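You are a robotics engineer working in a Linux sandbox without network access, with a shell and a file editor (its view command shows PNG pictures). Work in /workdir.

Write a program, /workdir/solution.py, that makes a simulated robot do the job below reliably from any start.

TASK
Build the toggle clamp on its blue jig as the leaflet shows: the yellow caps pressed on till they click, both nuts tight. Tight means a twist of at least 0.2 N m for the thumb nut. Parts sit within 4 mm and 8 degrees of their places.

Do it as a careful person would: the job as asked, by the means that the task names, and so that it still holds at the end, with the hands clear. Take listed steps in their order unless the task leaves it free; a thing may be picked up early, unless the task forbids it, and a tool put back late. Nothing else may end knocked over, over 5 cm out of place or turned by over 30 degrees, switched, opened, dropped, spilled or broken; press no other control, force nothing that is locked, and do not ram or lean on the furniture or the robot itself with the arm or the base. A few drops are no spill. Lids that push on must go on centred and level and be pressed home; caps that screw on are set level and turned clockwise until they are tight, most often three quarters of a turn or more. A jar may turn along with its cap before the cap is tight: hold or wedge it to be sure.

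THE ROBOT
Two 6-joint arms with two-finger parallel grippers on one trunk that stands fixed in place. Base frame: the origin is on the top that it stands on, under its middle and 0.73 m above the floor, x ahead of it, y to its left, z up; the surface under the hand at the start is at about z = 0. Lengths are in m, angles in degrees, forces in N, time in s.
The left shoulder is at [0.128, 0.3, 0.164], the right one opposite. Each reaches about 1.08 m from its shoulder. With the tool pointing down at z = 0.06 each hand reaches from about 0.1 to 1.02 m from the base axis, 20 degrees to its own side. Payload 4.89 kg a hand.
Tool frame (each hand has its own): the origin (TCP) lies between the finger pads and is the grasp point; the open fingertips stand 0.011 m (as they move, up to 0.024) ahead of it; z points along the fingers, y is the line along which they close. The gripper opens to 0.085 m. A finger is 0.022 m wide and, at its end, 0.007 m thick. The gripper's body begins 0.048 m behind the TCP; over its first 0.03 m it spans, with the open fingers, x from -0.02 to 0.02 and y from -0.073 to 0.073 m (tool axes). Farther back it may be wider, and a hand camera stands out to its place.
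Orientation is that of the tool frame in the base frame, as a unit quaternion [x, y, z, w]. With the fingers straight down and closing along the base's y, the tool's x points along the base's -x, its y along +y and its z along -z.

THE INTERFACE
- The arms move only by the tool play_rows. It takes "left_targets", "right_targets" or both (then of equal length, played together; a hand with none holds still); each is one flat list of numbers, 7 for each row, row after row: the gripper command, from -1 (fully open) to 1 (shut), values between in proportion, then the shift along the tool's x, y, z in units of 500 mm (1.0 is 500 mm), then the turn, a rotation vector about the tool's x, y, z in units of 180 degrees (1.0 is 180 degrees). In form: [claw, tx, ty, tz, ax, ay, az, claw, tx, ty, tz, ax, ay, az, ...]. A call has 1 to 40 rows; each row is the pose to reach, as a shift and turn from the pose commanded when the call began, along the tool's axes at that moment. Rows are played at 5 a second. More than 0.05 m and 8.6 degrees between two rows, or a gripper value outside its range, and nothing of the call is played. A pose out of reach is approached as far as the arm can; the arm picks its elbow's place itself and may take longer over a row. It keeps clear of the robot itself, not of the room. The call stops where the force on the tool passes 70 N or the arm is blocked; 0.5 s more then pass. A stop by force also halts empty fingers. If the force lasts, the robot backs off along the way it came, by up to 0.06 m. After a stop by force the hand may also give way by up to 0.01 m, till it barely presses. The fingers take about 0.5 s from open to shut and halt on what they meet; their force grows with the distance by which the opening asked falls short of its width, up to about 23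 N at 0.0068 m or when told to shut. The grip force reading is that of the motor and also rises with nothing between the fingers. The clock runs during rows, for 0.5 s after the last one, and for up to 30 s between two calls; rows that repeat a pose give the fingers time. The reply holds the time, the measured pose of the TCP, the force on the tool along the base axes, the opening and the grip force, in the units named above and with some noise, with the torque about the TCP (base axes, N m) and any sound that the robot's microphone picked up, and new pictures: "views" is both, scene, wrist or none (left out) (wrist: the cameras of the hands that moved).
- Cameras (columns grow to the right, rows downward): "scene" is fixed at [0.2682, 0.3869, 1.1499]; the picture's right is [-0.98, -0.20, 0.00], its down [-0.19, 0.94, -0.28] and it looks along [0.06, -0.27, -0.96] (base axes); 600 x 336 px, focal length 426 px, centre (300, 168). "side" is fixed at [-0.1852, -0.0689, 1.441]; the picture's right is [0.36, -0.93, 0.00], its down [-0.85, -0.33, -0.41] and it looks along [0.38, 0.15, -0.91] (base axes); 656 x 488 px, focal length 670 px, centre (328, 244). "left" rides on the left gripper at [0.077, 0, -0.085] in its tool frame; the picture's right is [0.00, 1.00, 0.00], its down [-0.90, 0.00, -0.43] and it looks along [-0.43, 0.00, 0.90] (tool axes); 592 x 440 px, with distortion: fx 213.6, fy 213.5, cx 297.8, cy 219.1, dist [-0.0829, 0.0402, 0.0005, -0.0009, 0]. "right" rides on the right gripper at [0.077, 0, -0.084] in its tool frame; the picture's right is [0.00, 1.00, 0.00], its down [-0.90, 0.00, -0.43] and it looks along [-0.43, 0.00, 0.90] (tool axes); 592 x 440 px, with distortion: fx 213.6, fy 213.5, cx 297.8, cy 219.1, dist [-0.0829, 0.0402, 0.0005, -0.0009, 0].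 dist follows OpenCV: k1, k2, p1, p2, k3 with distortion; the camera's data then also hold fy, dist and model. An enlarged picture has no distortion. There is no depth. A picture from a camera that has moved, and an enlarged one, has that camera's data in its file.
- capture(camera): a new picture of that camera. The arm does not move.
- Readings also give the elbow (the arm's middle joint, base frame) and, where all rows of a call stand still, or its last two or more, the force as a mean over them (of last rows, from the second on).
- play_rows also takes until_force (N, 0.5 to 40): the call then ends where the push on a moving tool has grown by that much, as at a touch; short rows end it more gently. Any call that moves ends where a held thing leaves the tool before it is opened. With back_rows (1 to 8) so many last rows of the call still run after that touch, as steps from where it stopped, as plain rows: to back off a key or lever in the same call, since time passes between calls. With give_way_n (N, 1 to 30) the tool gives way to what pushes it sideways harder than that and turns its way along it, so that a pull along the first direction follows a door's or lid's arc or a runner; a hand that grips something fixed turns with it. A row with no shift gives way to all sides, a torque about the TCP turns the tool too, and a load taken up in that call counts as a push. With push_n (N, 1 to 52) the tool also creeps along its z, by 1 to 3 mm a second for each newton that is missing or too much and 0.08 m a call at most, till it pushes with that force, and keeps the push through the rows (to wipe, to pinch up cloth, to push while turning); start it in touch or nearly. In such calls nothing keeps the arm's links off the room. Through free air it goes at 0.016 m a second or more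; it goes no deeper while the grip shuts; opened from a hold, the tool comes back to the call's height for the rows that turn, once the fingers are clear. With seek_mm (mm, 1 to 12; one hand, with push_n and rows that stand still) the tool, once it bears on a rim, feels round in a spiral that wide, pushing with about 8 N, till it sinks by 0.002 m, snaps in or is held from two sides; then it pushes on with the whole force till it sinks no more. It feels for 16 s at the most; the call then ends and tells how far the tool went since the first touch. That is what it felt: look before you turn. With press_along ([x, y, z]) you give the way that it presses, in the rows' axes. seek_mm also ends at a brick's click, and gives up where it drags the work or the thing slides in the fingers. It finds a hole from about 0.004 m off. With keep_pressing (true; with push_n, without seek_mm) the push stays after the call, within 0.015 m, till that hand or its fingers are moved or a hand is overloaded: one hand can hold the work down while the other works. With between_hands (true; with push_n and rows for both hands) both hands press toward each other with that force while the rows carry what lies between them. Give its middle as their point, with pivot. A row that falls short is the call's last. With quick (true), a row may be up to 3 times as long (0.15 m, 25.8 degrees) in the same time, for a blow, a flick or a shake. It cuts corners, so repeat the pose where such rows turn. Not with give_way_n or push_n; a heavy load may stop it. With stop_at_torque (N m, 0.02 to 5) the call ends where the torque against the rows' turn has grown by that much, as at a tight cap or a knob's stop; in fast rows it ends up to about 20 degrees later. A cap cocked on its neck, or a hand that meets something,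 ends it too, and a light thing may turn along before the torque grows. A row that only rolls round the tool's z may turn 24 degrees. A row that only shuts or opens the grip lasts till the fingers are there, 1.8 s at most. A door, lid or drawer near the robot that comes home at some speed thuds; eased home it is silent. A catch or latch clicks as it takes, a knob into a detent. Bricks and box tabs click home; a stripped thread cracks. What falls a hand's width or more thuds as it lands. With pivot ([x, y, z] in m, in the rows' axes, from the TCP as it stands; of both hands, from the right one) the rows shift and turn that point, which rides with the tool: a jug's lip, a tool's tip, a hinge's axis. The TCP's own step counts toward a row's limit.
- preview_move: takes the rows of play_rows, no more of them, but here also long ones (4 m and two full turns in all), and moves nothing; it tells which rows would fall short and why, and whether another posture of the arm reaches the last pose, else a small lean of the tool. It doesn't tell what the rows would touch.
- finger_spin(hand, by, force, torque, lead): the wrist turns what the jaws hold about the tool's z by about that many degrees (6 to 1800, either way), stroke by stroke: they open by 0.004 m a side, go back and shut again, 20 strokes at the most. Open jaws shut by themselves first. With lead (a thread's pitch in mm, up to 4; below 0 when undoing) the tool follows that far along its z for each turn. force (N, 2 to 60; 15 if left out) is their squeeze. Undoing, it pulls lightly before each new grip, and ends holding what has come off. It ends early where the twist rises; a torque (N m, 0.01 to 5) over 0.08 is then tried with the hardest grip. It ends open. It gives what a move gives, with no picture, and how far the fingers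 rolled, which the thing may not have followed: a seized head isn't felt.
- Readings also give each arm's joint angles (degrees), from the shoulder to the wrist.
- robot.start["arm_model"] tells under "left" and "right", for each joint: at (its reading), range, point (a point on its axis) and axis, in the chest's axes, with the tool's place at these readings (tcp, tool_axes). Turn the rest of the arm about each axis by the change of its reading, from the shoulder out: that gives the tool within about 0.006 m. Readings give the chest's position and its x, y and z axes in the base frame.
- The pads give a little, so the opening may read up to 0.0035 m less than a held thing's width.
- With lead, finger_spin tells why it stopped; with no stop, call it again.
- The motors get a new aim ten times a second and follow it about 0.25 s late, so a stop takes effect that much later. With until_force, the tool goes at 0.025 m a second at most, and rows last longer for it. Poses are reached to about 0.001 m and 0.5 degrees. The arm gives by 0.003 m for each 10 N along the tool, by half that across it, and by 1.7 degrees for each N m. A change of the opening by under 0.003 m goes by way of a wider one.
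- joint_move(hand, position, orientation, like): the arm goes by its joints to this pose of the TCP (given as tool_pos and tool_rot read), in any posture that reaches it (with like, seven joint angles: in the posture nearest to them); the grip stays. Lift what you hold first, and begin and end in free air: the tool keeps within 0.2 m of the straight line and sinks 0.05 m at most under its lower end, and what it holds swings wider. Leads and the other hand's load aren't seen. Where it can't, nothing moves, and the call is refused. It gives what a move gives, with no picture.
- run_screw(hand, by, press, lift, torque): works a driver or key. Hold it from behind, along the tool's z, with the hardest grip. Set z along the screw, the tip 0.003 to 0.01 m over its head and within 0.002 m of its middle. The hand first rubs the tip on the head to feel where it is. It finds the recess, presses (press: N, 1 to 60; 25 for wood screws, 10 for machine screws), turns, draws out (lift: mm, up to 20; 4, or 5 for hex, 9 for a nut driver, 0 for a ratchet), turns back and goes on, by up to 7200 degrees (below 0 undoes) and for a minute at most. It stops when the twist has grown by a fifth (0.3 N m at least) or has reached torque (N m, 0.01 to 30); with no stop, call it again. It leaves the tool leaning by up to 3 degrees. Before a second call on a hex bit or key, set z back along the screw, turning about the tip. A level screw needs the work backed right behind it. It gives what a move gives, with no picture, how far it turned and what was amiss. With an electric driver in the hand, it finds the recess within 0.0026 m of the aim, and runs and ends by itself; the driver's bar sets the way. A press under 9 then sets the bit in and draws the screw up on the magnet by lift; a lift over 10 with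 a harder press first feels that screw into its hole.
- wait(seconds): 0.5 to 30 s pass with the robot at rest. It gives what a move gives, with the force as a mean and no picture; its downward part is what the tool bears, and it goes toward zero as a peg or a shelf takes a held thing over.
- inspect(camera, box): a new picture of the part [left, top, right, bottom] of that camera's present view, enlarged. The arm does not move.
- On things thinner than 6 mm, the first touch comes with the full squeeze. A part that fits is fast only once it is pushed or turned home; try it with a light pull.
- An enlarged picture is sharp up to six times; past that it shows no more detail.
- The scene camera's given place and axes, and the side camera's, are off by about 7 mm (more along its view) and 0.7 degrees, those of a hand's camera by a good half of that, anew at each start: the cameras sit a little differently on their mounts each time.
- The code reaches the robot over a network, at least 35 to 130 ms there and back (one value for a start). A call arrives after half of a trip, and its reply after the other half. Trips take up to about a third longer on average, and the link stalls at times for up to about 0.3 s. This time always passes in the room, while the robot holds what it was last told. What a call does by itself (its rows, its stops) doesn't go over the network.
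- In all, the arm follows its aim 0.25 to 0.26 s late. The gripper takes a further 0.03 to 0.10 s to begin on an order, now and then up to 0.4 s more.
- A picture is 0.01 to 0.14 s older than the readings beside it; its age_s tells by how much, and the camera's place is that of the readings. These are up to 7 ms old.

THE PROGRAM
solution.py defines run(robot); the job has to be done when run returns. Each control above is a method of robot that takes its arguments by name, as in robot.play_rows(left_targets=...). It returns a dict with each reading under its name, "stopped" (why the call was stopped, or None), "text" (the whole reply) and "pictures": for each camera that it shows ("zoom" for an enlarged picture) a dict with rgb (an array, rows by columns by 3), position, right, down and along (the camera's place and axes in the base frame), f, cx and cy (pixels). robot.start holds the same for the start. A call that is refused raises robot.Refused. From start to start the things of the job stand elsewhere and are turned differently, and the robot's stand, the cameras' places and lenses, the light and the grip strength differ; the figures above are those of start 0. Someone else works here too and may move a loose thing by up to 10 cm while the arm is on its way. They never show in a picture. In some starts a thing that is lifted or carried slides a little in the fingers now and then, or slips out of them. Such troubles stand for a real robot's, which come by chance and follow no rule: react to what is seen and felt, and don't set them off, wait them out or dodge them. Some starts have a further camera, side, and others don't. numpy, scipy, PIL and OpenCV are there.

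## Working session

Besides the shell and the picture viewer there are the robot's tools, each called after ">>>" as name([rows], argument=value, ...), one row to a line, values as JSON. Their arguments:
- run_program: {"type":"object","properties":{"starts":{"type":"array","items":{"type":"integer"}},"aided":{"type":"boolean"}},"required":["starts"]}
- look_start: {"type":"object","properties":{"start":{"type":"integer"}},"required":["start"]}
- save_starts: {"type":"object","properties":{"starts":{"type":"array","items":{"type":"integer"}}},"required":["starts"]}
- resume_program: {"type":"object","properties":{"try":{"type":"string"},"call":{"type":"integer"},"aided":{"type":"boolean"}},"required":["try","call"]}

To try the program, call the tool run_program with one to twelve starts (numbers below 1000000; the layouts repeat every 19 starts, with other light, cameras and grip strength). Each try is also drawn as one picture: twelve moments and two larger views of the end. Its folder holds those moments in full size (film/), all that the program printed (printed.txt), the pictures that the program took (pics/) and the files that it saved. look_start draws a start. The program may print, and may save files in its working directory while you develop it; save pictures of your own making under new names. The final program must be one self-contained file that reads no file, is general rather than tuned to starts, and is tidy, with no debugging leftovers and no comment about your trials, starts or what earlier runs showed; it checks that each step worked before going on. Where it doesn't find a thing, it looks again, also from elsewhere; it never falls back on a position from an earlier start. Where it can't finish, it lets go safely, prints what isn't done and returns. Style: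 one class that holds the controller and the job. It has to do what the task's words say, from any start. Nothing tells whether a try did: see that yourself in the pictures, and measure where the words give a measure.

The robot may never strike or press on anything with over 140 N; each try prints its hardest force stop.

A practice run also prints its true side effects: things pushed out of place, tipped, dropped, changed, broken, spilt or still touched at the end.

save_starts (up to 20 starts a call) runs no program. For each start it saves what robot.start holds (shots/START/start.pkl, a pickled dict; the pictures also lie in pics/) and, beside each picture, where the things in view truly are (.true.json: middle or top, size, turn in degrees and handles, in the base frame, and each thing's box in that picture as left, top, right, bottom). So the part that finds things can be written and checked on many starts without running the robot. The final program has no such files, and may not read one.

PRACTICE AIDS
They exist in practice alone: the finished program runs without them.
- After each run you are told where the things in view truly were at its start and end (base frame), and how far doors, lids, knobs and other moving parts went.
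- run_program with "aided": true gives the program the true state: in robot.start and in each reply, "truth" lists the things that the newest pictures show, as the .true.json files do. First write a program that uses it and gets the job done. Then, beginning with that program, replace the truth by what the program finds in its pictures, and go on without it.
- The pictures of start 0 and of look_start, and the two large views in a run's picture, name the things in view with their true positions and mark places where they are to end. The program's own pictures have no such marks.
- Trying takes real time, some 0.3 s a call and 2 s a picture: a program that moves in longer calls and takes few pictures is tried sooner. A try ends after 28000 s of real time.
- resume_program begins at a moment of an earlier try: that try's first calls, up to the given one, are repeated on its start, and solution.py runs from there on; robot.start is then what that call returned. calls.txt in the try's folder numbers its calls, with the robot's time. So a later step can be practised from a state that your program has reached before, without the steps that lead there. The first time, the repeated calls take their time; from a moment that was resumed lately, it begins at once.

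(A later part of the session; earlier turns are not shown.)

```bash
cd /workdir && sed -n 1,330p solution.py
```

```text
"""Builds the toggle clamp on its jig.

The hand cameras find the jig and the loose parts by matching models of their shapes to the pictures. Each part is
then gripped, measured in the hand, lowered over its pins by feel and checked in its seat, in the leaflet's order.
Lengths are in mm, angles in degrees, forces in N, and poses are 4x4 matrices.
"""
import functools
import itertools
import re
from types import SimpleNamespace as Record

import cv2
import numpy as np
from scipy.spatial import cKDTree
from scipy.spatial.distance import cdist
from scipy.spatial.transform import Rotation

X, Y, Z = np.eye(3)


# ---------------------------------------------------------------- poses

def shift(x=0.0, y=0.0, z=0.0):
    pose = np.eye(4)
    pose[:3, 3] = x, y, z
    return pose


def turn(vector, about=(0, 0, 0)):
    """The turn by a rotation vector round a point."""
    pose = np.eye(4)
    pose[:3, :3] = Rotation.from_rotvec(np.array(vector, float), degrees=True).as_matrix()
    pose[:3, 3] = about - pose[:3, :3] @ about
    return pose


def inverse(pose):
    back = np.eye(4)
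    back[:3, :3] = pose[:3, :3].T
    back[:3, 3] = -pose[:3, :3].T @ pose[:3, 3]
    return back


def apply(pose, points):
    return np.asarray(points) @ pose[:3, :3].T + pose[:3, 3]


def rotation_vector(pose):
    return Rotation.from_matrix(pose[:3, :3]).as_rotvec(degrees=True)


def unit(vectors):
    return vectors / np.maximum(np.linalg.norm(vectors, axis=-1, keepdims=True), 1e-9)


def length(vector):
    return float(np.linalg.norm(vector))


def angle_between(a, b):
    return float(np.degrees(np.arctan2(length(np.cross(a, b)), np.dot(a, b))))


def heading(vector):
    return float(np.degrees(np.arctan2(vector[1], vector[0])))


def wrap(angle):
    return (angle + 180) % 360 - 180


def ramp(value, low, high):
    return np.clip((value - low) / (high - low), 0, 1)


def thinned(points, count):
    """Evenly chosen points, that many at the most."""
    return points[::1 + len(points) // count]


def placed_at(pose, point):
    """The pose's orientation at another point."""
    moved = pose.copy()
    moved[:3, 3] = point
    return moved


# ---------------------------------------------------------------- shapes

def circle(centre, radius):
    angles = np.linspace(0, 2 * np.pi, 40, endpoint=False)
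    return np.asarray(centre, float) + radius * np.c_[np.cos(angles), np.sin(angles)]


def rounded(corners, radii):
    """A polygon with filleted corners."""
    corners = np.asarray(corners, float)
    points = []
    for before, corner, after, radius in zip(np.roll(corners, 1, 0), corners, np.roll(corners, -1, 0),
                                             np.broadcast_to(radii, len(corners))):
        if radius == 0:
            points.append(corner)
            continue
        a, b = unit(before - corner), unit(after - corner)
        half = np.arccos(a @ b) / 2
        centre = corner + unit(a + b) * radius / np.sin(half)
        first, last = (heading(corner + side * radius / np.tan(half) - centre) for side in (a, b))
        angles = np.radians(first + wrap(last - first) * np.linspace(0, 1, 10))
        points.extend(centre + radius * np.c_[np.cos(angles), np.sin(angles)])
    return np.array(points)


def rectangle(x0, x1, y0, y1, radii=0):
    return rounded([(x0, y0), (x1, y0), (x1, y1), (x0, y1)], radii)


def bar(joints, width, round_ends=True):
    """The outline of a flat bar along a line of joints, rounded outside each bend."""
    joints, half = np.array(joints, float), width / 2
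    ways = unit(np.diff(joints, axis=0))
    if round_ends:
        joints[[0, -1]] += half * np.array([-ways[0], ways[-1]])
    into, out = np.vstack([ways[:1], ways]), np.vstack([ways, ways[-1:]])
    mitres = half * (into + out)[:, ::-1] * [1, -1] / (1 + (into * out).sum(1))[:, None]
    bends = np.sign(into[:, 0] * out[:, 1] - into[:, 1] * out[:, 0])
    right, left = half * (bends > 0), half * (bends < 0)
    right[[0, -1]] = left[[0, -1]] = 0.999 * half * round_ends
    return rounded(np.vstack([joints + mitres, (joints - mitres)[::-1]]), np.r_[right, left[::-1]])


def resample(outline, spacing):
    """Evenly spaced points on a closed outline, and its direction at each."""
    closed = np.vstack([outline, outline[:1]])
    along = np.r_[0, np.cumsum(np.linalg.norm(np.diff(closed, axis=0), axis=1))]
    count = max(14, int(along[-1] / spacing))
    at = (np.arange(count) + 0.5) * along[-1] / count

    def points(distances):
        return np.stack([np.interp(distances % along[-1], along, column) for column in closed.T], 1)
    return points(at), unit(points(at + 0.4) - points(at - 0.4))


def prism(outline, z0, z1, holes=(), rims=(0.4, 1.0), sides=0.7, frame=np.eye(4), spacing=2.0):
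    """An extruded outline. rims and sides tell how well its lower and upper rim and its side edges show."""
    low, high = np.r_[outline.min(0), z0], np.r_[outline.max(0), z1]
    mask = np.zeros(np.ceil((high - low)[1::-1] * 4).astype(int) + 1, np.uint8)
    rings = [outline] + [circle(centre, radius) for centre, radius in holes]
    for ring, value in zip(rings, [1] + [0] * len(holes)):
        cv2.fillPoly(mask, [np.round((ring - low[:2]) * 64).astype(np.int32)], value, shift=4)
    mask = cv2.erode(mask, np.ones((3, 3), np.uint8), borderValue=0)
    edges = [np.zeros((0, 7))]
    for ring in rings:
        points, ways = resample(ring, spacing if ring is outline else spacing / 2)
        for z, weight in zip((z0, z1), rims):
            if weight:
                level = np.ones((len(points), 1))
                edges.append(np.c_[apply(frame, np.c_[points, z * level]),
                                   np.c_[ways, 0 * level] @ frame[:3, :3].T, weight * level])
    return Record(outline=outline, low=low, high=high, mask=mask > 0, frame=frame, back=inverse(frame),
                  edges=np.vstack(edges), sides=sides, spacing=spacing)


def pin(centre, radius, z0, z1, chamfer, sides=0.7):
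    """A round pin with a chamfered tip."""
    return [prism(circle(centre, radius), z0, z1 - chamfer, rims=(0, 0.5), sides=sides),
            prism(circle(centre, radius - chamfer), z1 - chamfer, z1, rims=(0, 0.5), sides=0)]


def hidden(solids, pose, points, eye):
    """Which of the points a body at this pose hides from the eye."""
    result = np.zeros(len(points), bool)
    back = inverse(pose)
    for solid in solids:
        if solid.high[2] - solid.low[2] < 1:
            continue
        start = apply(solid.back @ back, points)
        way = apply(solid.back @ back, eye) - start
        way[np.abs(way) < 1e-6] = 1e-6
        a, b = (solid.low + 0.2 - start) / way, (solid.high - 0.2 - start) / way
        enter, leave = np.maximum(np.minimum(a, b).max(1), 0), np.minimum(np.maximum(a, b).min(1), 1)
        meet = np.flatnonzero((enter < leave) & ~result)
        steps = enter[meet, None] + (leave - enter)[meet, None] * np.linspace(0, 1, 14)
        cells = ((start[meet, None, :2] + steps[..., None] * way[meet, None, :2] - solid.low[:2]) * 4 + 0.5).astype(int)
        result[meet] = solid.mask[cells[..., 1], cells[..., 0]].any(1)
    return result


def all_edges(solids, eye):
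    """Rows of point, direction and weight: the rims, and the side edges that stand out from this eye."""
    edges = []
    for solid in solids:
        edges.append(solid.edges)
        if solid.sides:
            ways = np.roll(solid.outline, -1, 0) - solid.outline
            sight = apply(solid.back, eye)[:2] - solid.outline
            facing = ways[:, 0] * sight[:, 1] > ways[:, 1] * sight[:, 0]
            height = solid.high[2] - solid.low[2]
            count = max(1, int(height / solid.spacing / 1.5))
            levels = solid.low[2] + (np.arange(count) + 0.5) * height / count
            points = [(*corner, z) for corner in solid.outline[facing != np.roll(facing, 1)] for z in levels]
            if points:
                edges.append(np.c_[apply(solid.frame, points),
                                   np.tile([*solid.frame[:3, 2], solid.sides], (len(points), 1))])
    return np.vstack(edges)


# ---------------------------------------------------------------- the kit
# Parts are drawn as they lie in the finished clamp: the origin is the left stud, z = 0 is a part's underside.

LEFT_STUD, RIGHT_STUD, ARM_PIN, LINK_PIN = np.array([(0.0, 0.0), (75.0, 0.0), (22.0, 30.0), (62.0, 42.0)])
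ARM_END, HANDLE_END = np.array([(-79.2, 68.9), (147.5, 118.9)])
BORE = 4.25
BOARD_TOP, JIG_TOP = 10.0, 25.0


def painted(colour, solid):
    solid.colour = colour
    return solid


def body_points(solid, spacing):
    """Points all over a solid's surface, and rows of point and normal for its faces, well away from their rims."""
    low, high = solid.low, solid.high
    depth = cv2.distanceTransform(np.pad(solid.mask, 1).astype(np.uint8), cv2.DIST_L2, 3)[1:-1, 1:-1] / 4
    rows, columns = np.mgrid[spacing * 2:len(depth):spacing * 4, spacing * 2:depth.shape[1]:spacing * 4]
    grid, depth = np.c_[columns.ravel(), rows.ravel()] / 4 + low[:2], depth[rows, columns].ravel()
    (rim, ways), inner = resample(solid.outline, spacing), grid[depth > min(2.5, depth.max() / 2)]

    def layer(points, z):
        return apply(solid.frame, np.c_[points, np.full(len(points), z)])
    surface = [layer(rim, z) for z in np.linspace(low[2], high[2], 2 + int((high[2] - low[2]) / spacing))]
    surface += [layer(grid[depth > 0], z) for z in (low[2], high[2])]
    winding = np.sign(cv2.contourArea(solid.outline.astype(np.float32), oriented=True))
    outward = winding * np.cross(np.c_[ways, np.zeros(len(ways))], Z)
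    faces = [(layer(inner, high[2]), Z), (layer(inner, low[2]), -Z), (layer(rim, (low[2] + high[2]) / 2), outward)]
    return np.vstack(surface), np.vstack([np.c_[points, np.broadcast_to(normals @ solid.frame[:3, :3].T, points.shape)]
                                          for points, normals in faces])


def shape(name, solids, period=360, leans=(), falls=(), grips=(), grain=24, spacing=2):
    """A rigid thing that looks the same when turned by period (0: round). It may lie leaning, or fallen over.

    grain is the contrast that its surface may show.
    """
    surfaces, probes = [], {}
    for solid in solids:
        surface, faces = body_points(solid, spacing)
        surfaces.append(surface)
        if hasattr(solid, "colour"):
            probes[solid.colour] = faces
    points = np.vstack(surfaces)
    centre = (points.min(0) + points.max(0)) / 2
    return Record(name=name, solids=solids, period=period, points=points, probes=probes, centre=centre,
                  radius=np.linalg.norm(points - centre, axis=1).max(), grips=grips, grain=grain,
                  leans=[0 * Z, *leans], falls=list(falls),
                  symmetries=np.array([turn(angle * Z, centre) for angle in range(0, 360, period or 30)]))


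def grip(point, along, width, depth, fits=True, roll=0):
    """Jaws shut on a width round a point, camera along a heading, tips depth past it. fits: good for fitting."""
    frame = shift(*point) @ turn(along * Z) @ turn((180 + roll) * X)
    return Record(frame=frame, width=width, depth=depth, fits=fits)


def pin_grips(centre, top):
    """Grips from all sides on a round pin, which serve to move a part out of a tight spot."""
    return [grip((*centre, top - 6), along, 7.8, 6, fits=False) for along in range(0, 180, 30)]


def face_grip(point, thickness):
    """A grip on the upper and lower face, which serves to turn a part that lies on its side."""
    return grip(point, 0, thickness, 6, fits=False, roll=90)


def flat(point):
    return np.r_[point, 0.0]


def jig_shape():
    """The blue plate with the parts' printed outlines, and its posts as x, y, radius and height."""
    outlines = [rectangle(-16, 91, -42, 13), bar([ARM_END, LEFT_STUD, ARM_PIN], 18), bar([RIGHT_STUD, LINK_PIN], 18),
                bar([ARM_PIN, LINK_PIN, HANDLE_END], 18), rectangle(-25, 45, 109, 121)]
    marks = [prism(outline, 0.3, 0.3, rims=(0, 1), sides=0, spacing=3) for outline in outlines]
    for mark in marks:
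        for other in outlines:
            if other is not mark.outline:
                mark.edges = mark.edges[[cv2.pointPolygonTest(other.astype(np.float32), tuple(edge[:2]), True) < -1
                                         for edge in mark.edges]]
    plate = prism(rectangle(-104.4, 164.3, -59.5, 134.3, 9.8), BOARD_TOP - JIG_TOP, 0,
                  rims=(0, 0.4), sides=0, spacing=8)
    posts = [(-19.45, -25, 3, 9), (94.45, -25, 3, 9), (-8, -45.35, 3, 9), (83, -45.35, 3, 9), (40, 16.3, 3, 4.7),
             (86, 16.3, 3, 4.7), (-72.2, 46.4, 3, 12), (-55.9, 65.1, 3, 12), (50.15, 38.35, 3, 11), (73.8, 45.6, 3, 11),
             (22, 30, 5.7, 4.2), (62, 42, 5.7, 5), (-64, 55.8, 7, 5), (138.5, 110.6, 7, 14.8)]
    posts = [prism(circle((x, y), radius), 0, top, rims=(0, 0), sides=0) for x, y, radius, top in posts]
    return shape("jig", [painted("blue", plate), *marks, *posts], spacing=3)


def labels_shape():
    """The yellow labels on the board and on the jig, hatched so that their print counts among their edges."""
    return Record(solids=[prism(rectangle(x0, x1, y - half, y + half), z, z, rims=(0, 1), sides=0, spacing=4)
                          for x0, x1, y, z, widest in ((-35, 95, -88, BOARD_TOP - JIG_TOP, 7), (-25, 45, 115, 0.3, 6))
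                          for half in np.linspace(0.6, widest, 6)])


def foot_shape():
    plate = prism(rectangle(-15.9, 90.9, -36.3, 12.9, (0, 0, 8, 8)), 0, 4.9)
    plate.edges = plate.edges[plate.edges[:, 1] > -36]
    flange = prism(rectangle(-15.9, 90.9, 0, 28, (0, 0, 1.5, 1.5)), 35.9, 41.9, rims=(1, 1), frame=turn(90 * X),
                   holes=[((3, 17), 3.4), ((72, 17), 3.4)])
    studs = pin(LEFT_STUD, 3.95, 5, 45, 1.1) + pin(RIGHT_STUD, 3.95, 5, 45, 1.1)
    return shape("foot", [painted("steel", plate), flange] + studs, leans=[11 * X, -11 * X, 7 * Y, -7 * Y],
                 falls=[90 * X, 157 * X, -103 * X, 90 * Y, -90 * Y],
                 grips=[grip((x, -38.9, 18), 0, 6, 9) for x in (37.5, 25, 50)]
                 + [grip((x, -38.9, 18), 0, 6, 9, fits=False) for x in (-6, 81)] + [face_grip((37.5, 4, 2.5), 5)]
                 + [grip((37.5, -14.5, 4), 0, 54.8, 6, fits=False)]
                 + pin_grips(LEFT_STUD, 40) + pin_grips(RIGHT_STUD, 40))


def arm_shape():
    way = unit(ARM_END)
    bolt = shift(*(ARM_END - 1.2 * way), 6.3) @ turn((heading(way) + 90) * Z) @ turn(90 * Y)
    solids = [painted("black", prism(bar([ARM_END, LEFT_STUD, ARM_PIN], 18), 0, 12, holes=[(LEFT_STUD, BORE)])),
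              *pin(ARM_PIN, 3.9, 12, 30.7, 1.35),
              prism(circle((0, 0), 2.9), -15.8, 23.6, rims=(0.3, 0), sides=0.3, frame=bolt),
              prism(circle((0, 0), 5), 23.6, 36.2, rims=(0.3, 0.3), sides=0.3, frame=bolt)]
    return shape("arm", solids, falls=[(139, -73, 0), (3, -171, 0), (-98, 43, 0), (82, -39, 0)],
                 grips=[grip((*(along * way), 6), heading(-way), 18, 4.3) for along in (38, 50, 62)]
                 + [face_grip((*(45 * way), 6), 12)] + pin_grips(ARM_PIN, 30))
```

>>> run_program(starts=[83,85,86,90,91,93])

```text
start 83: the program ran to its end; ended at 990 s after 384 calls; force stops 0; side effects: none; picture: runs/031_start83/film.png
truly, at the start (base frame, m): clamp foot middle [0.223, 0.361, 0.032], turned 79.0 degrees; clamp arm middle [0.405, 0.314, 0.025], turned -66.0 degrees; short link middle [0.191, 0.007, 0.015], turned -14.0 degrees; clamp handle middle [0.55, -0.263, 0.014], turned -6.0 degrees; cover strap middle [0.537, -0.088, 0.014], turned 140.0 degrees; pivot cap middle [0.159, -0.158, 0.006], turned -25.0 degrees; pivot cap middle [0.162, 0.067, 0.006], turned -120.0 degrees; thumb nut middle [0.397, -0.32, 0.017], turned 0.0 degrees; thumb nut middle [0.26, -0.152, 0.017], turned 13.0 degrees; toggle clamp leaflet middle [0.65, 0.363, 0.133], turned -91.0 degrees; toggle clamp kit board middle [0.373, 0.02, 0.006], turned -90.0 degrees; clamp jig middle [0.35, 0.02, 0.025], turned -90.0 degrees
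truly, at the end (base frame, m): clamp foot middle [0.298, 0.013, 0.047], turned -90.0 degrees; clamp arm middle [0.35, 0.087, 0.045], turned -90.0 degrees; short link middle [0.334, -0.019, 0.045], turned -90.0 degrees; clamp handle middle [0.387, -0.034, 0.047], turned -90.0 degrees; cover strap middle [0.313, 0.012, 0.05], turned -90.0 degrees; pivot cap middle [0.343, 0.028, 0.059], turned -18.0 degrees; pivot cap middle [0.355, -0.013, 0.059], turned -158.0 degrees; thumb nut middle [0.402, -0.313, 0.017], turned 120.0 degrees; thumb nut middle [0.313, 0.05, 0.066], turned -12.0 degrees
Stopped: the right nut could not be fitted.
Not done: fitting the right nut.

start 85: the program ran to its end; ended at 855 s after 385 calls; force stops 0; side effects: none; picture: runs/031_start85/film.png
truly, at the start (base frame, m): clamp foot middle [0.25, 0.31, 0.032], turned 31.0 degrees; clamp arm middle [0.456, 0.245, 0.025], turned 100.0 degrees; short link middle [0.557, 0.047, 0.02], turned -72.0 degrees; clamp handle middle [0.507, -0.239, 0.017], turned -147.0 degrees; cover strap middle [0.175, 0.026, 0.014], turned 161.0 degrees; pivot cap middle [0.25, -0.317, 0.016], turned 157.0 degrees; pivot cap middle [0.251, -0.23, 0.016], turned 83.0 degrees; thumb nut middle [0.165, -0.132, 0.007], turned 127.0 degrees; thumb nut middle [0.498, -0.089, 0.017], turned 69.0 degrees; toggle clamp leaflet middle [0.645, 0.36, 0.133], turned -90.0 degrees; clamp jig middle [0.35, 0.02, 0.025], turned -90.0 degrees; toggle clamp kit board middle [0.373, 0.02, 0.006], turned -90.0 degrees
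truly, at the end (base frame, m): clamp foot middle [0.298, 0.013, 0.047], turned -91.0 degrees; clamp arm middle [0.35, 0.087, 0.045], turned -90.0 degrees; short link middle [0.333, -0.018, 0.045], turned -91.0 degrees; clamp handle middle [0.387, -0.034, 0.047], turned -90.0 degrees; cover strap middle [0.312, 0.013, 0.05], turned 89.0 degrees; pivot cap middle [0.354, -0.012, 0.059], turned -166.0 degrees; pivot cap middle [0.343, 0.028, 0.059], turned 114.0 degrees; thumb nut middle [0.312, -0.025, 0.066], turned 69.0 degrees; thumb nut middle [0.313, 0.05, 0.066], turned 20.0 degrees
The clamp is built: both caps clicked, both nuts are tight.

start 86: the program ran to its end; ended at 796 s after 312 calls; force stops 0; side effects: none; picture: runs/031_start86/film.png
truly, at the start (base frame, m): clamp foot middle [0.202, 0.266, 0.032], turned 121.0 degrees; clamp arm middle [0.413, 0.263, 0.025], turned 117.0 degrees; short link middle [0.151, -0.022, 0.023], turned 64.0 degrees; clamp handle middle [0.501, 0.047, 0.014], turned -47.0 degrees; cover strap middle [0.391, -0.306, 0.018], turned 164.0 degrees; pivot cap middle [0.249, -0.369, 0.006], turned 84.0 degrees; pivot cap middle [0.386, -0.206, 0.016], turned 92.0 degrees; thumb nut middle [0.222, -0.326, 0.017], turned -80.0 degrees; thumb nut middle [0.399, -0.148, 0.017], turned -88.0 degrees; toggle clamp leaflet middle [0.595, 0.36, 0.133], turned -90.0 degrees; toggle clamp kit board middle [0.323, 0.02, 0.006], turned -90.0 degrees; clamp jig middle [0.3, 0.02, 0.025], turned -90.0 degrees
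truly, at the end (base frame, m): clamp foot middle [0.249, 0.013, 0.047], turned -90.0 degrees; clamp arm middle [0.3, 0.087, 0.045], turned -90.0 degrees; short link middle [0.284, -0.018, 0.045], turned -90.0 degrees; clamp handle middle [0.337, -0.034, 0.047], turned -90.0 degrees; cover strap middle [0.263, 0.013, 0.05], turned -90.0 degrees; pivot cap middle [0.305, -0.012, 0.059], turned 113.0 degrees; pivot cap middle [0.293, 0.028, 0.059], turned 127.0 degrees; thumb nut middle [0.263, -0.025, 0.066], turned -75.0 degrees; thumb nut middle [0.263, 0.05, 0.066], turned -117.0 degrees
The clamp is built: both caps clicked, both nuts are tight.

start 90: the program ran to its end; ended at 883 s after 334 calls; force stops 0; side effects: none; picture: runs/031_start90/film.png
truly, at the start (base frame, m): clamp foot middle [0.267, 0.305, 0.032], turned 88.0 degrees; clamp arm middle [0.435, 0.216, 0.025], turned -1.0 degrees; short link middle [0.179, 0.236, 0.015], turned 151.0 degrees; clamp handle middle [0.465, -0.376, 0.017], turned 68.0 degrees; cover strap middle [0.54, -0.007, 0.014], turned -155.0 degrees; pivot cap middle [0.219, -0.151, 0.016], turned -117.0 degrees; pivot cap middle [0.303, -0.325, 0.016], turned -175.0 degrees; thumb nut middle [0.189, -0.262, 0.007], turned -53.0 degrees; thumb nut middle [0.197, -0.351, 0.007], turned 129.0 degrees; toggle clamp leaflet middle [0.645, 0.31, 0.133], turned -90.0 degrees; clamp jig middle [0.351, -0.03, 0.025], turned -90.0 degrees; toggle clamp kit board middle [0.373, -0.03, 0.006], turned -90.0 degrees
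truly, at the end (base frame, m): clamp foot middle [0.298, -0.037, 0.047], turned -90.0 degrees; clamp arm middle [0.35, 0.037, 0.045], turned -91.0 degrees; short link middle [0.334, -0.068, 0.045], turned -91.0 degrees; clamp handle middle [0.388, -0.083, 0.047], turned -89.0 degrees; cover strap middle [0.313, -0.037, 0.05], turned -91.0 degrees; pivot cap middle [0.355, -0.062, 0.059], turned -100.0 degrees; pivot cap middle [0.342, -0.022, 0.059], turned -132.0 degrees; thumb nut middle [0.313, -0.074, 0.066], turned -54.0 degrees; thumb nut middle [0.313, 0.001, 0.066], turned 132.0 degrees
The clamp is built: both caps clicked, both nuts are tight.

start 91: the program ran to its end; ended at 1013 s after 380 calls; force stops 0; side effects: none; picture: runs/031_start91/film.png
truly, at the start (base frame, m): clamp foot middle [0.233, 0.364, 0.03], turned 6.0 degrees; clamp arm middle [0.3, 0.225, 0.025], turned -8.0 degrees; short link middle [0.521, 0.039, 0.025], turned 96.0 degrees; clamp handle middle [0.383, -0.282, 0.017], turned -165.0 degrees; cover strap middle [0.177, -0.251, 0.008], turned 50.0 degrees; pivot cap middle [0.215, -0.007, 0.016], turned 1.0 degrees; pivot cap middle [0.544, -0.104, 0.008], turned -92.0 degrees; thumb nut middle [0.337, -0.378, 0.017], turned 96.0 degrees; thumb nut middle [0.229, -0.369, 0.017], turned -1.0 degrees; toggle clamp leaflet middle [0.645, 0.31, 0.133], turned -90.0 degrees; toggle clamp kit board middle [0.373, -0.03, 0.006], turned -90.0 degrees; clamp jig middle [0.351, -0.03, 0.025], turned -90.0 degrees
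truly, at the end (base frame, m): clamp foot middle [0.298, -0.037, 0.047], turned -91.0 degrees; clamp arm middle [0.35, 0.037, 0.045], turned -90.0 degrees; short link middle [0.334, -0.069, 0.045], turned -91.0 degrees; clamp handle middle [0.387, -0.084, 0.047], turned -90.0 degrees; cover strap middle [0.313, -0.038, 0.05], turned -91.0 degrees; pivot cap middle [0.343, -0.022, 0.059], turned 3.0 degrees; pivot cap middle [0.355, -0.062, 0.059], turned 26.0 degrees; thumb nut middle [0.313, -0.075, 0.066], turned 78.0 degrees; thumb nut middle [0.313, 0.0, 0.066], turned -6.0 degrees
The clamp is built: both caps clicked, both nuts are tight.

start 93: the program ran to its end; ended at 798 s after 321 calls; force stops 0; side effects: none; picture: runs/031_start93/film.png
truly, at the start (base frame, m): clamp foot middle [0.293, 0.245, 0.032], turned 0.0 degrees; clamp arm middle [0.533, -0.015, 0.025], turned 116.0 degrees; short link middle [0.17, -0.019, 0.015], turned -122.0 degrees; clamp handle middle [0.505, -0.304, 0.017], turned 103.0 degrees; cover strap middle [0.175, -0.208, 0.008], turned 89.0 degrees; pivot cap middle [0.244, -0.197, 0.016], turned 61.0 degrees; pivot cap middle [0.506, -0.147, 0.016], turned 128.0 degrees; thumb nut middle [0.187, -0.365, 0.007], turned 3.0 degrees; thumb nut middle [0.319, -0.27, 0.017], turned 158.0 degrees; toggle clamp leaflet middle [0.645, 0.31, 0.133], turned -90.0 degrees; toggle clamp kit board middle [0.373, -0.03, 0.006], turned -90.0 degrees; clamp jig middle [0.351, -0.03, 0.025], turned -90.0 degrees
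truly, at the end (base frame, m): clamp foot middle [0.298, -0.038, 0.047], turned -90.0 degrees; clamp arm middle [0.35, 0.037, 0.045], turned -90.0 degrees; short link middle [0.334, -0.069, 0.045], turned -90.0 degrees; clamp handle middle [0.387, -0.084, 0.047], turned -89.0 degrees; cover strap middle [0.313, -0.038, 0.05], turned 90.0 degrees; pivot cap middle [0.343, -0.022, 0.059], turned 89.0 degrees; pivot cap middle [0.354, -0.062, 0.059], turned 130.0 degrees; thumb nut middle [0.313, 0.0, 0.066], turned 61.0 degrees; thumb nut middle [0.313, -0.075, 0.066], turned 153.0 degrees
The clamp is built: both caps clicked, both nuts are tight.
```

```bash
cd /workdir && tail -120 runs/031_start83/calls.txt | cut -c1-220; ls runs/031_start83 runs/031_start83/pics | tail -60
```

```text
265 614.8 s preview_move
266 616.7 s play_rows
267 616.9 s preview_move
268 618.5 s play_rows
269 618.6 s inspect
270 622.4 s preview_move
271 625.8 s play_rows
272 625.9 s inspect
273 631.7 s preview_move
274 635.7 s play_rows
275 635.8 s inspect
276 653.5 s preview_move
277 656.1 s play_rows
278 656.3 s inspect
279 667.0 s preview_move
280 668.4 s play_rows
281 672.5 s play_rows
282 673.7 s play_rows
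283 673.9 s preview_move
284 675.0 s play_rows
285 683.6 s preview_move
286 688.2 s play_rows
287 689.2 s play_rows
288 689.3 s inspect
289 703.8 s preview_move
290 706.6 s play_rows
291 706.8 s inspect
292 716.9 s preview_move
293 717.7 s play_rows
294 721.8 s play_rows
295 722.8 s play_rows
296 723.8 s play_rows
297 725.4 s play_rows
298 726.4 s play_rows
299 726.6 s preview_move
300 728.8 s play_rows
301 728.9 s inspect
302 731.9 s preview_move
303 735.5 s play_rows
304 735.6 s inspect
305 744.9 s preview_move
306 747.7 s play_rows
307 747.8 s inspect
308 758.1 s preview_move
309 760.7 s play_rows
310 760.8 s inspect
311 771.1 s preview_move
312 772.5 s play_rows
313 776.4 s play_rows
314 777.8 s play_rows
315 778.8 s play_rows
316 780.4 s play_rows
317 782.0 s play_rows
318 782.1 s preview_move
319 784.1 s play_rows
320 784.3 s preview_move
321 785.3 s play_rows
322 785.4 s inspect
323 793.6 s preview_move
324 797.3 s play_rows
325 797.4 s inspect
326 807.5 s preview_move
327 810.9 s play_rows
328 811.0 s inspect
329 822.0 s preview_move
330 823.3 s play_rows
331 827.2 s play_rows
332 828.2 s play_rows
333 829.4 s play_rows
334 831.0 s play_rows
335 832.6 s play_rows
336 832.7 s preview_move
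337 835.1 s play_rows
338 835.2 s inspect
339 842.9 s preview_move
340 846.5 s play_rows
341 846.7 s inspect
342 856.1 s preview_move
343 858.3 s play_rows
344 858.4 s inspect
345 868.7 s preview_move
346 871.3 s play_rows
347 871.4 s inspect
348 882.5 s preview_move
349 883.9 s play_rows
350 888.0 s play_rows
351 889.0 s play_rows
352 890.0 s play_rows
353 891.6 s play_rows
354 892.6 s play_rows
355 892.8 s preview_move
356 894.8 s play_rows
357 894.9 s inspect
358 903.2 s preview_move
359 907.0 s play_rows
360 907.1 s inspect
361 921.8 s preview_move
362 923.8 s play_rows
363 923.9 s inspect
364 934.6 s preview_move
365 936.6 s play_rows
366 936.7 s inspect
367 939.5 s preview_move
368 941.9 s play_rows
369 942.0 s inspect
370 950.5 s preview_move
371 954.2 s play_rows
372 954.3 s inspect
373 963.3 s preview_move
374 966.3 s play_rows
375 966.4 s inspect
376 976.5 s preview_move
377 977.3 s play_rows
378 981.4 s play_rows
379 982.4 s play_rows
380 983.5 s play_rows
381 985.1 s play_rows
382 986.1 s play_rows
383 986.2 s preview_move
384 989.7 s play_rows
262_zoom.json
262_zoom.png
266_zoom.json
266_zoom.png
270_zoom.json
270_zoom.png
274_zoom.json
274_zoom.png
293_zoom.json
293_zoom.png
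296_zoom.json
296_zoom.png
306_zoom.json
306_zoom.png
309_zoom.json
309_zoom.png
312_zoom.json
312_zoom.png
316_zoom.json
316_zoom.png
327_zoom.json
327_zoom.png
330_zoom.json
330_zoom.png
341_zoom.json
341_zoom.png
344_zoom.json
344_zoom.png
347_zoom.json
347_zoom.png
350_zoom.json
350_zoom.png
363_zoom.json
363_zoom.png
366_zoom.json
366_zoom.png
369_zoom.json
369_zoom.png
380_zoom.json
380_zoom.png
383_zoom.json
383_zoom.png
386_zoom.json
386_zoom.png
390_zoom.json
390_zoom.png
400_zoom.json
400_zoom.png
403_zoom.json
403_zoom.png
407_zoom.json
407_zoom.png
410_zoom.json
410_zoom.png
413_zoom.json
413_zoom.png
416_zoom.json
416_zoom.png
419_zoom.json
419_zoom.png
```

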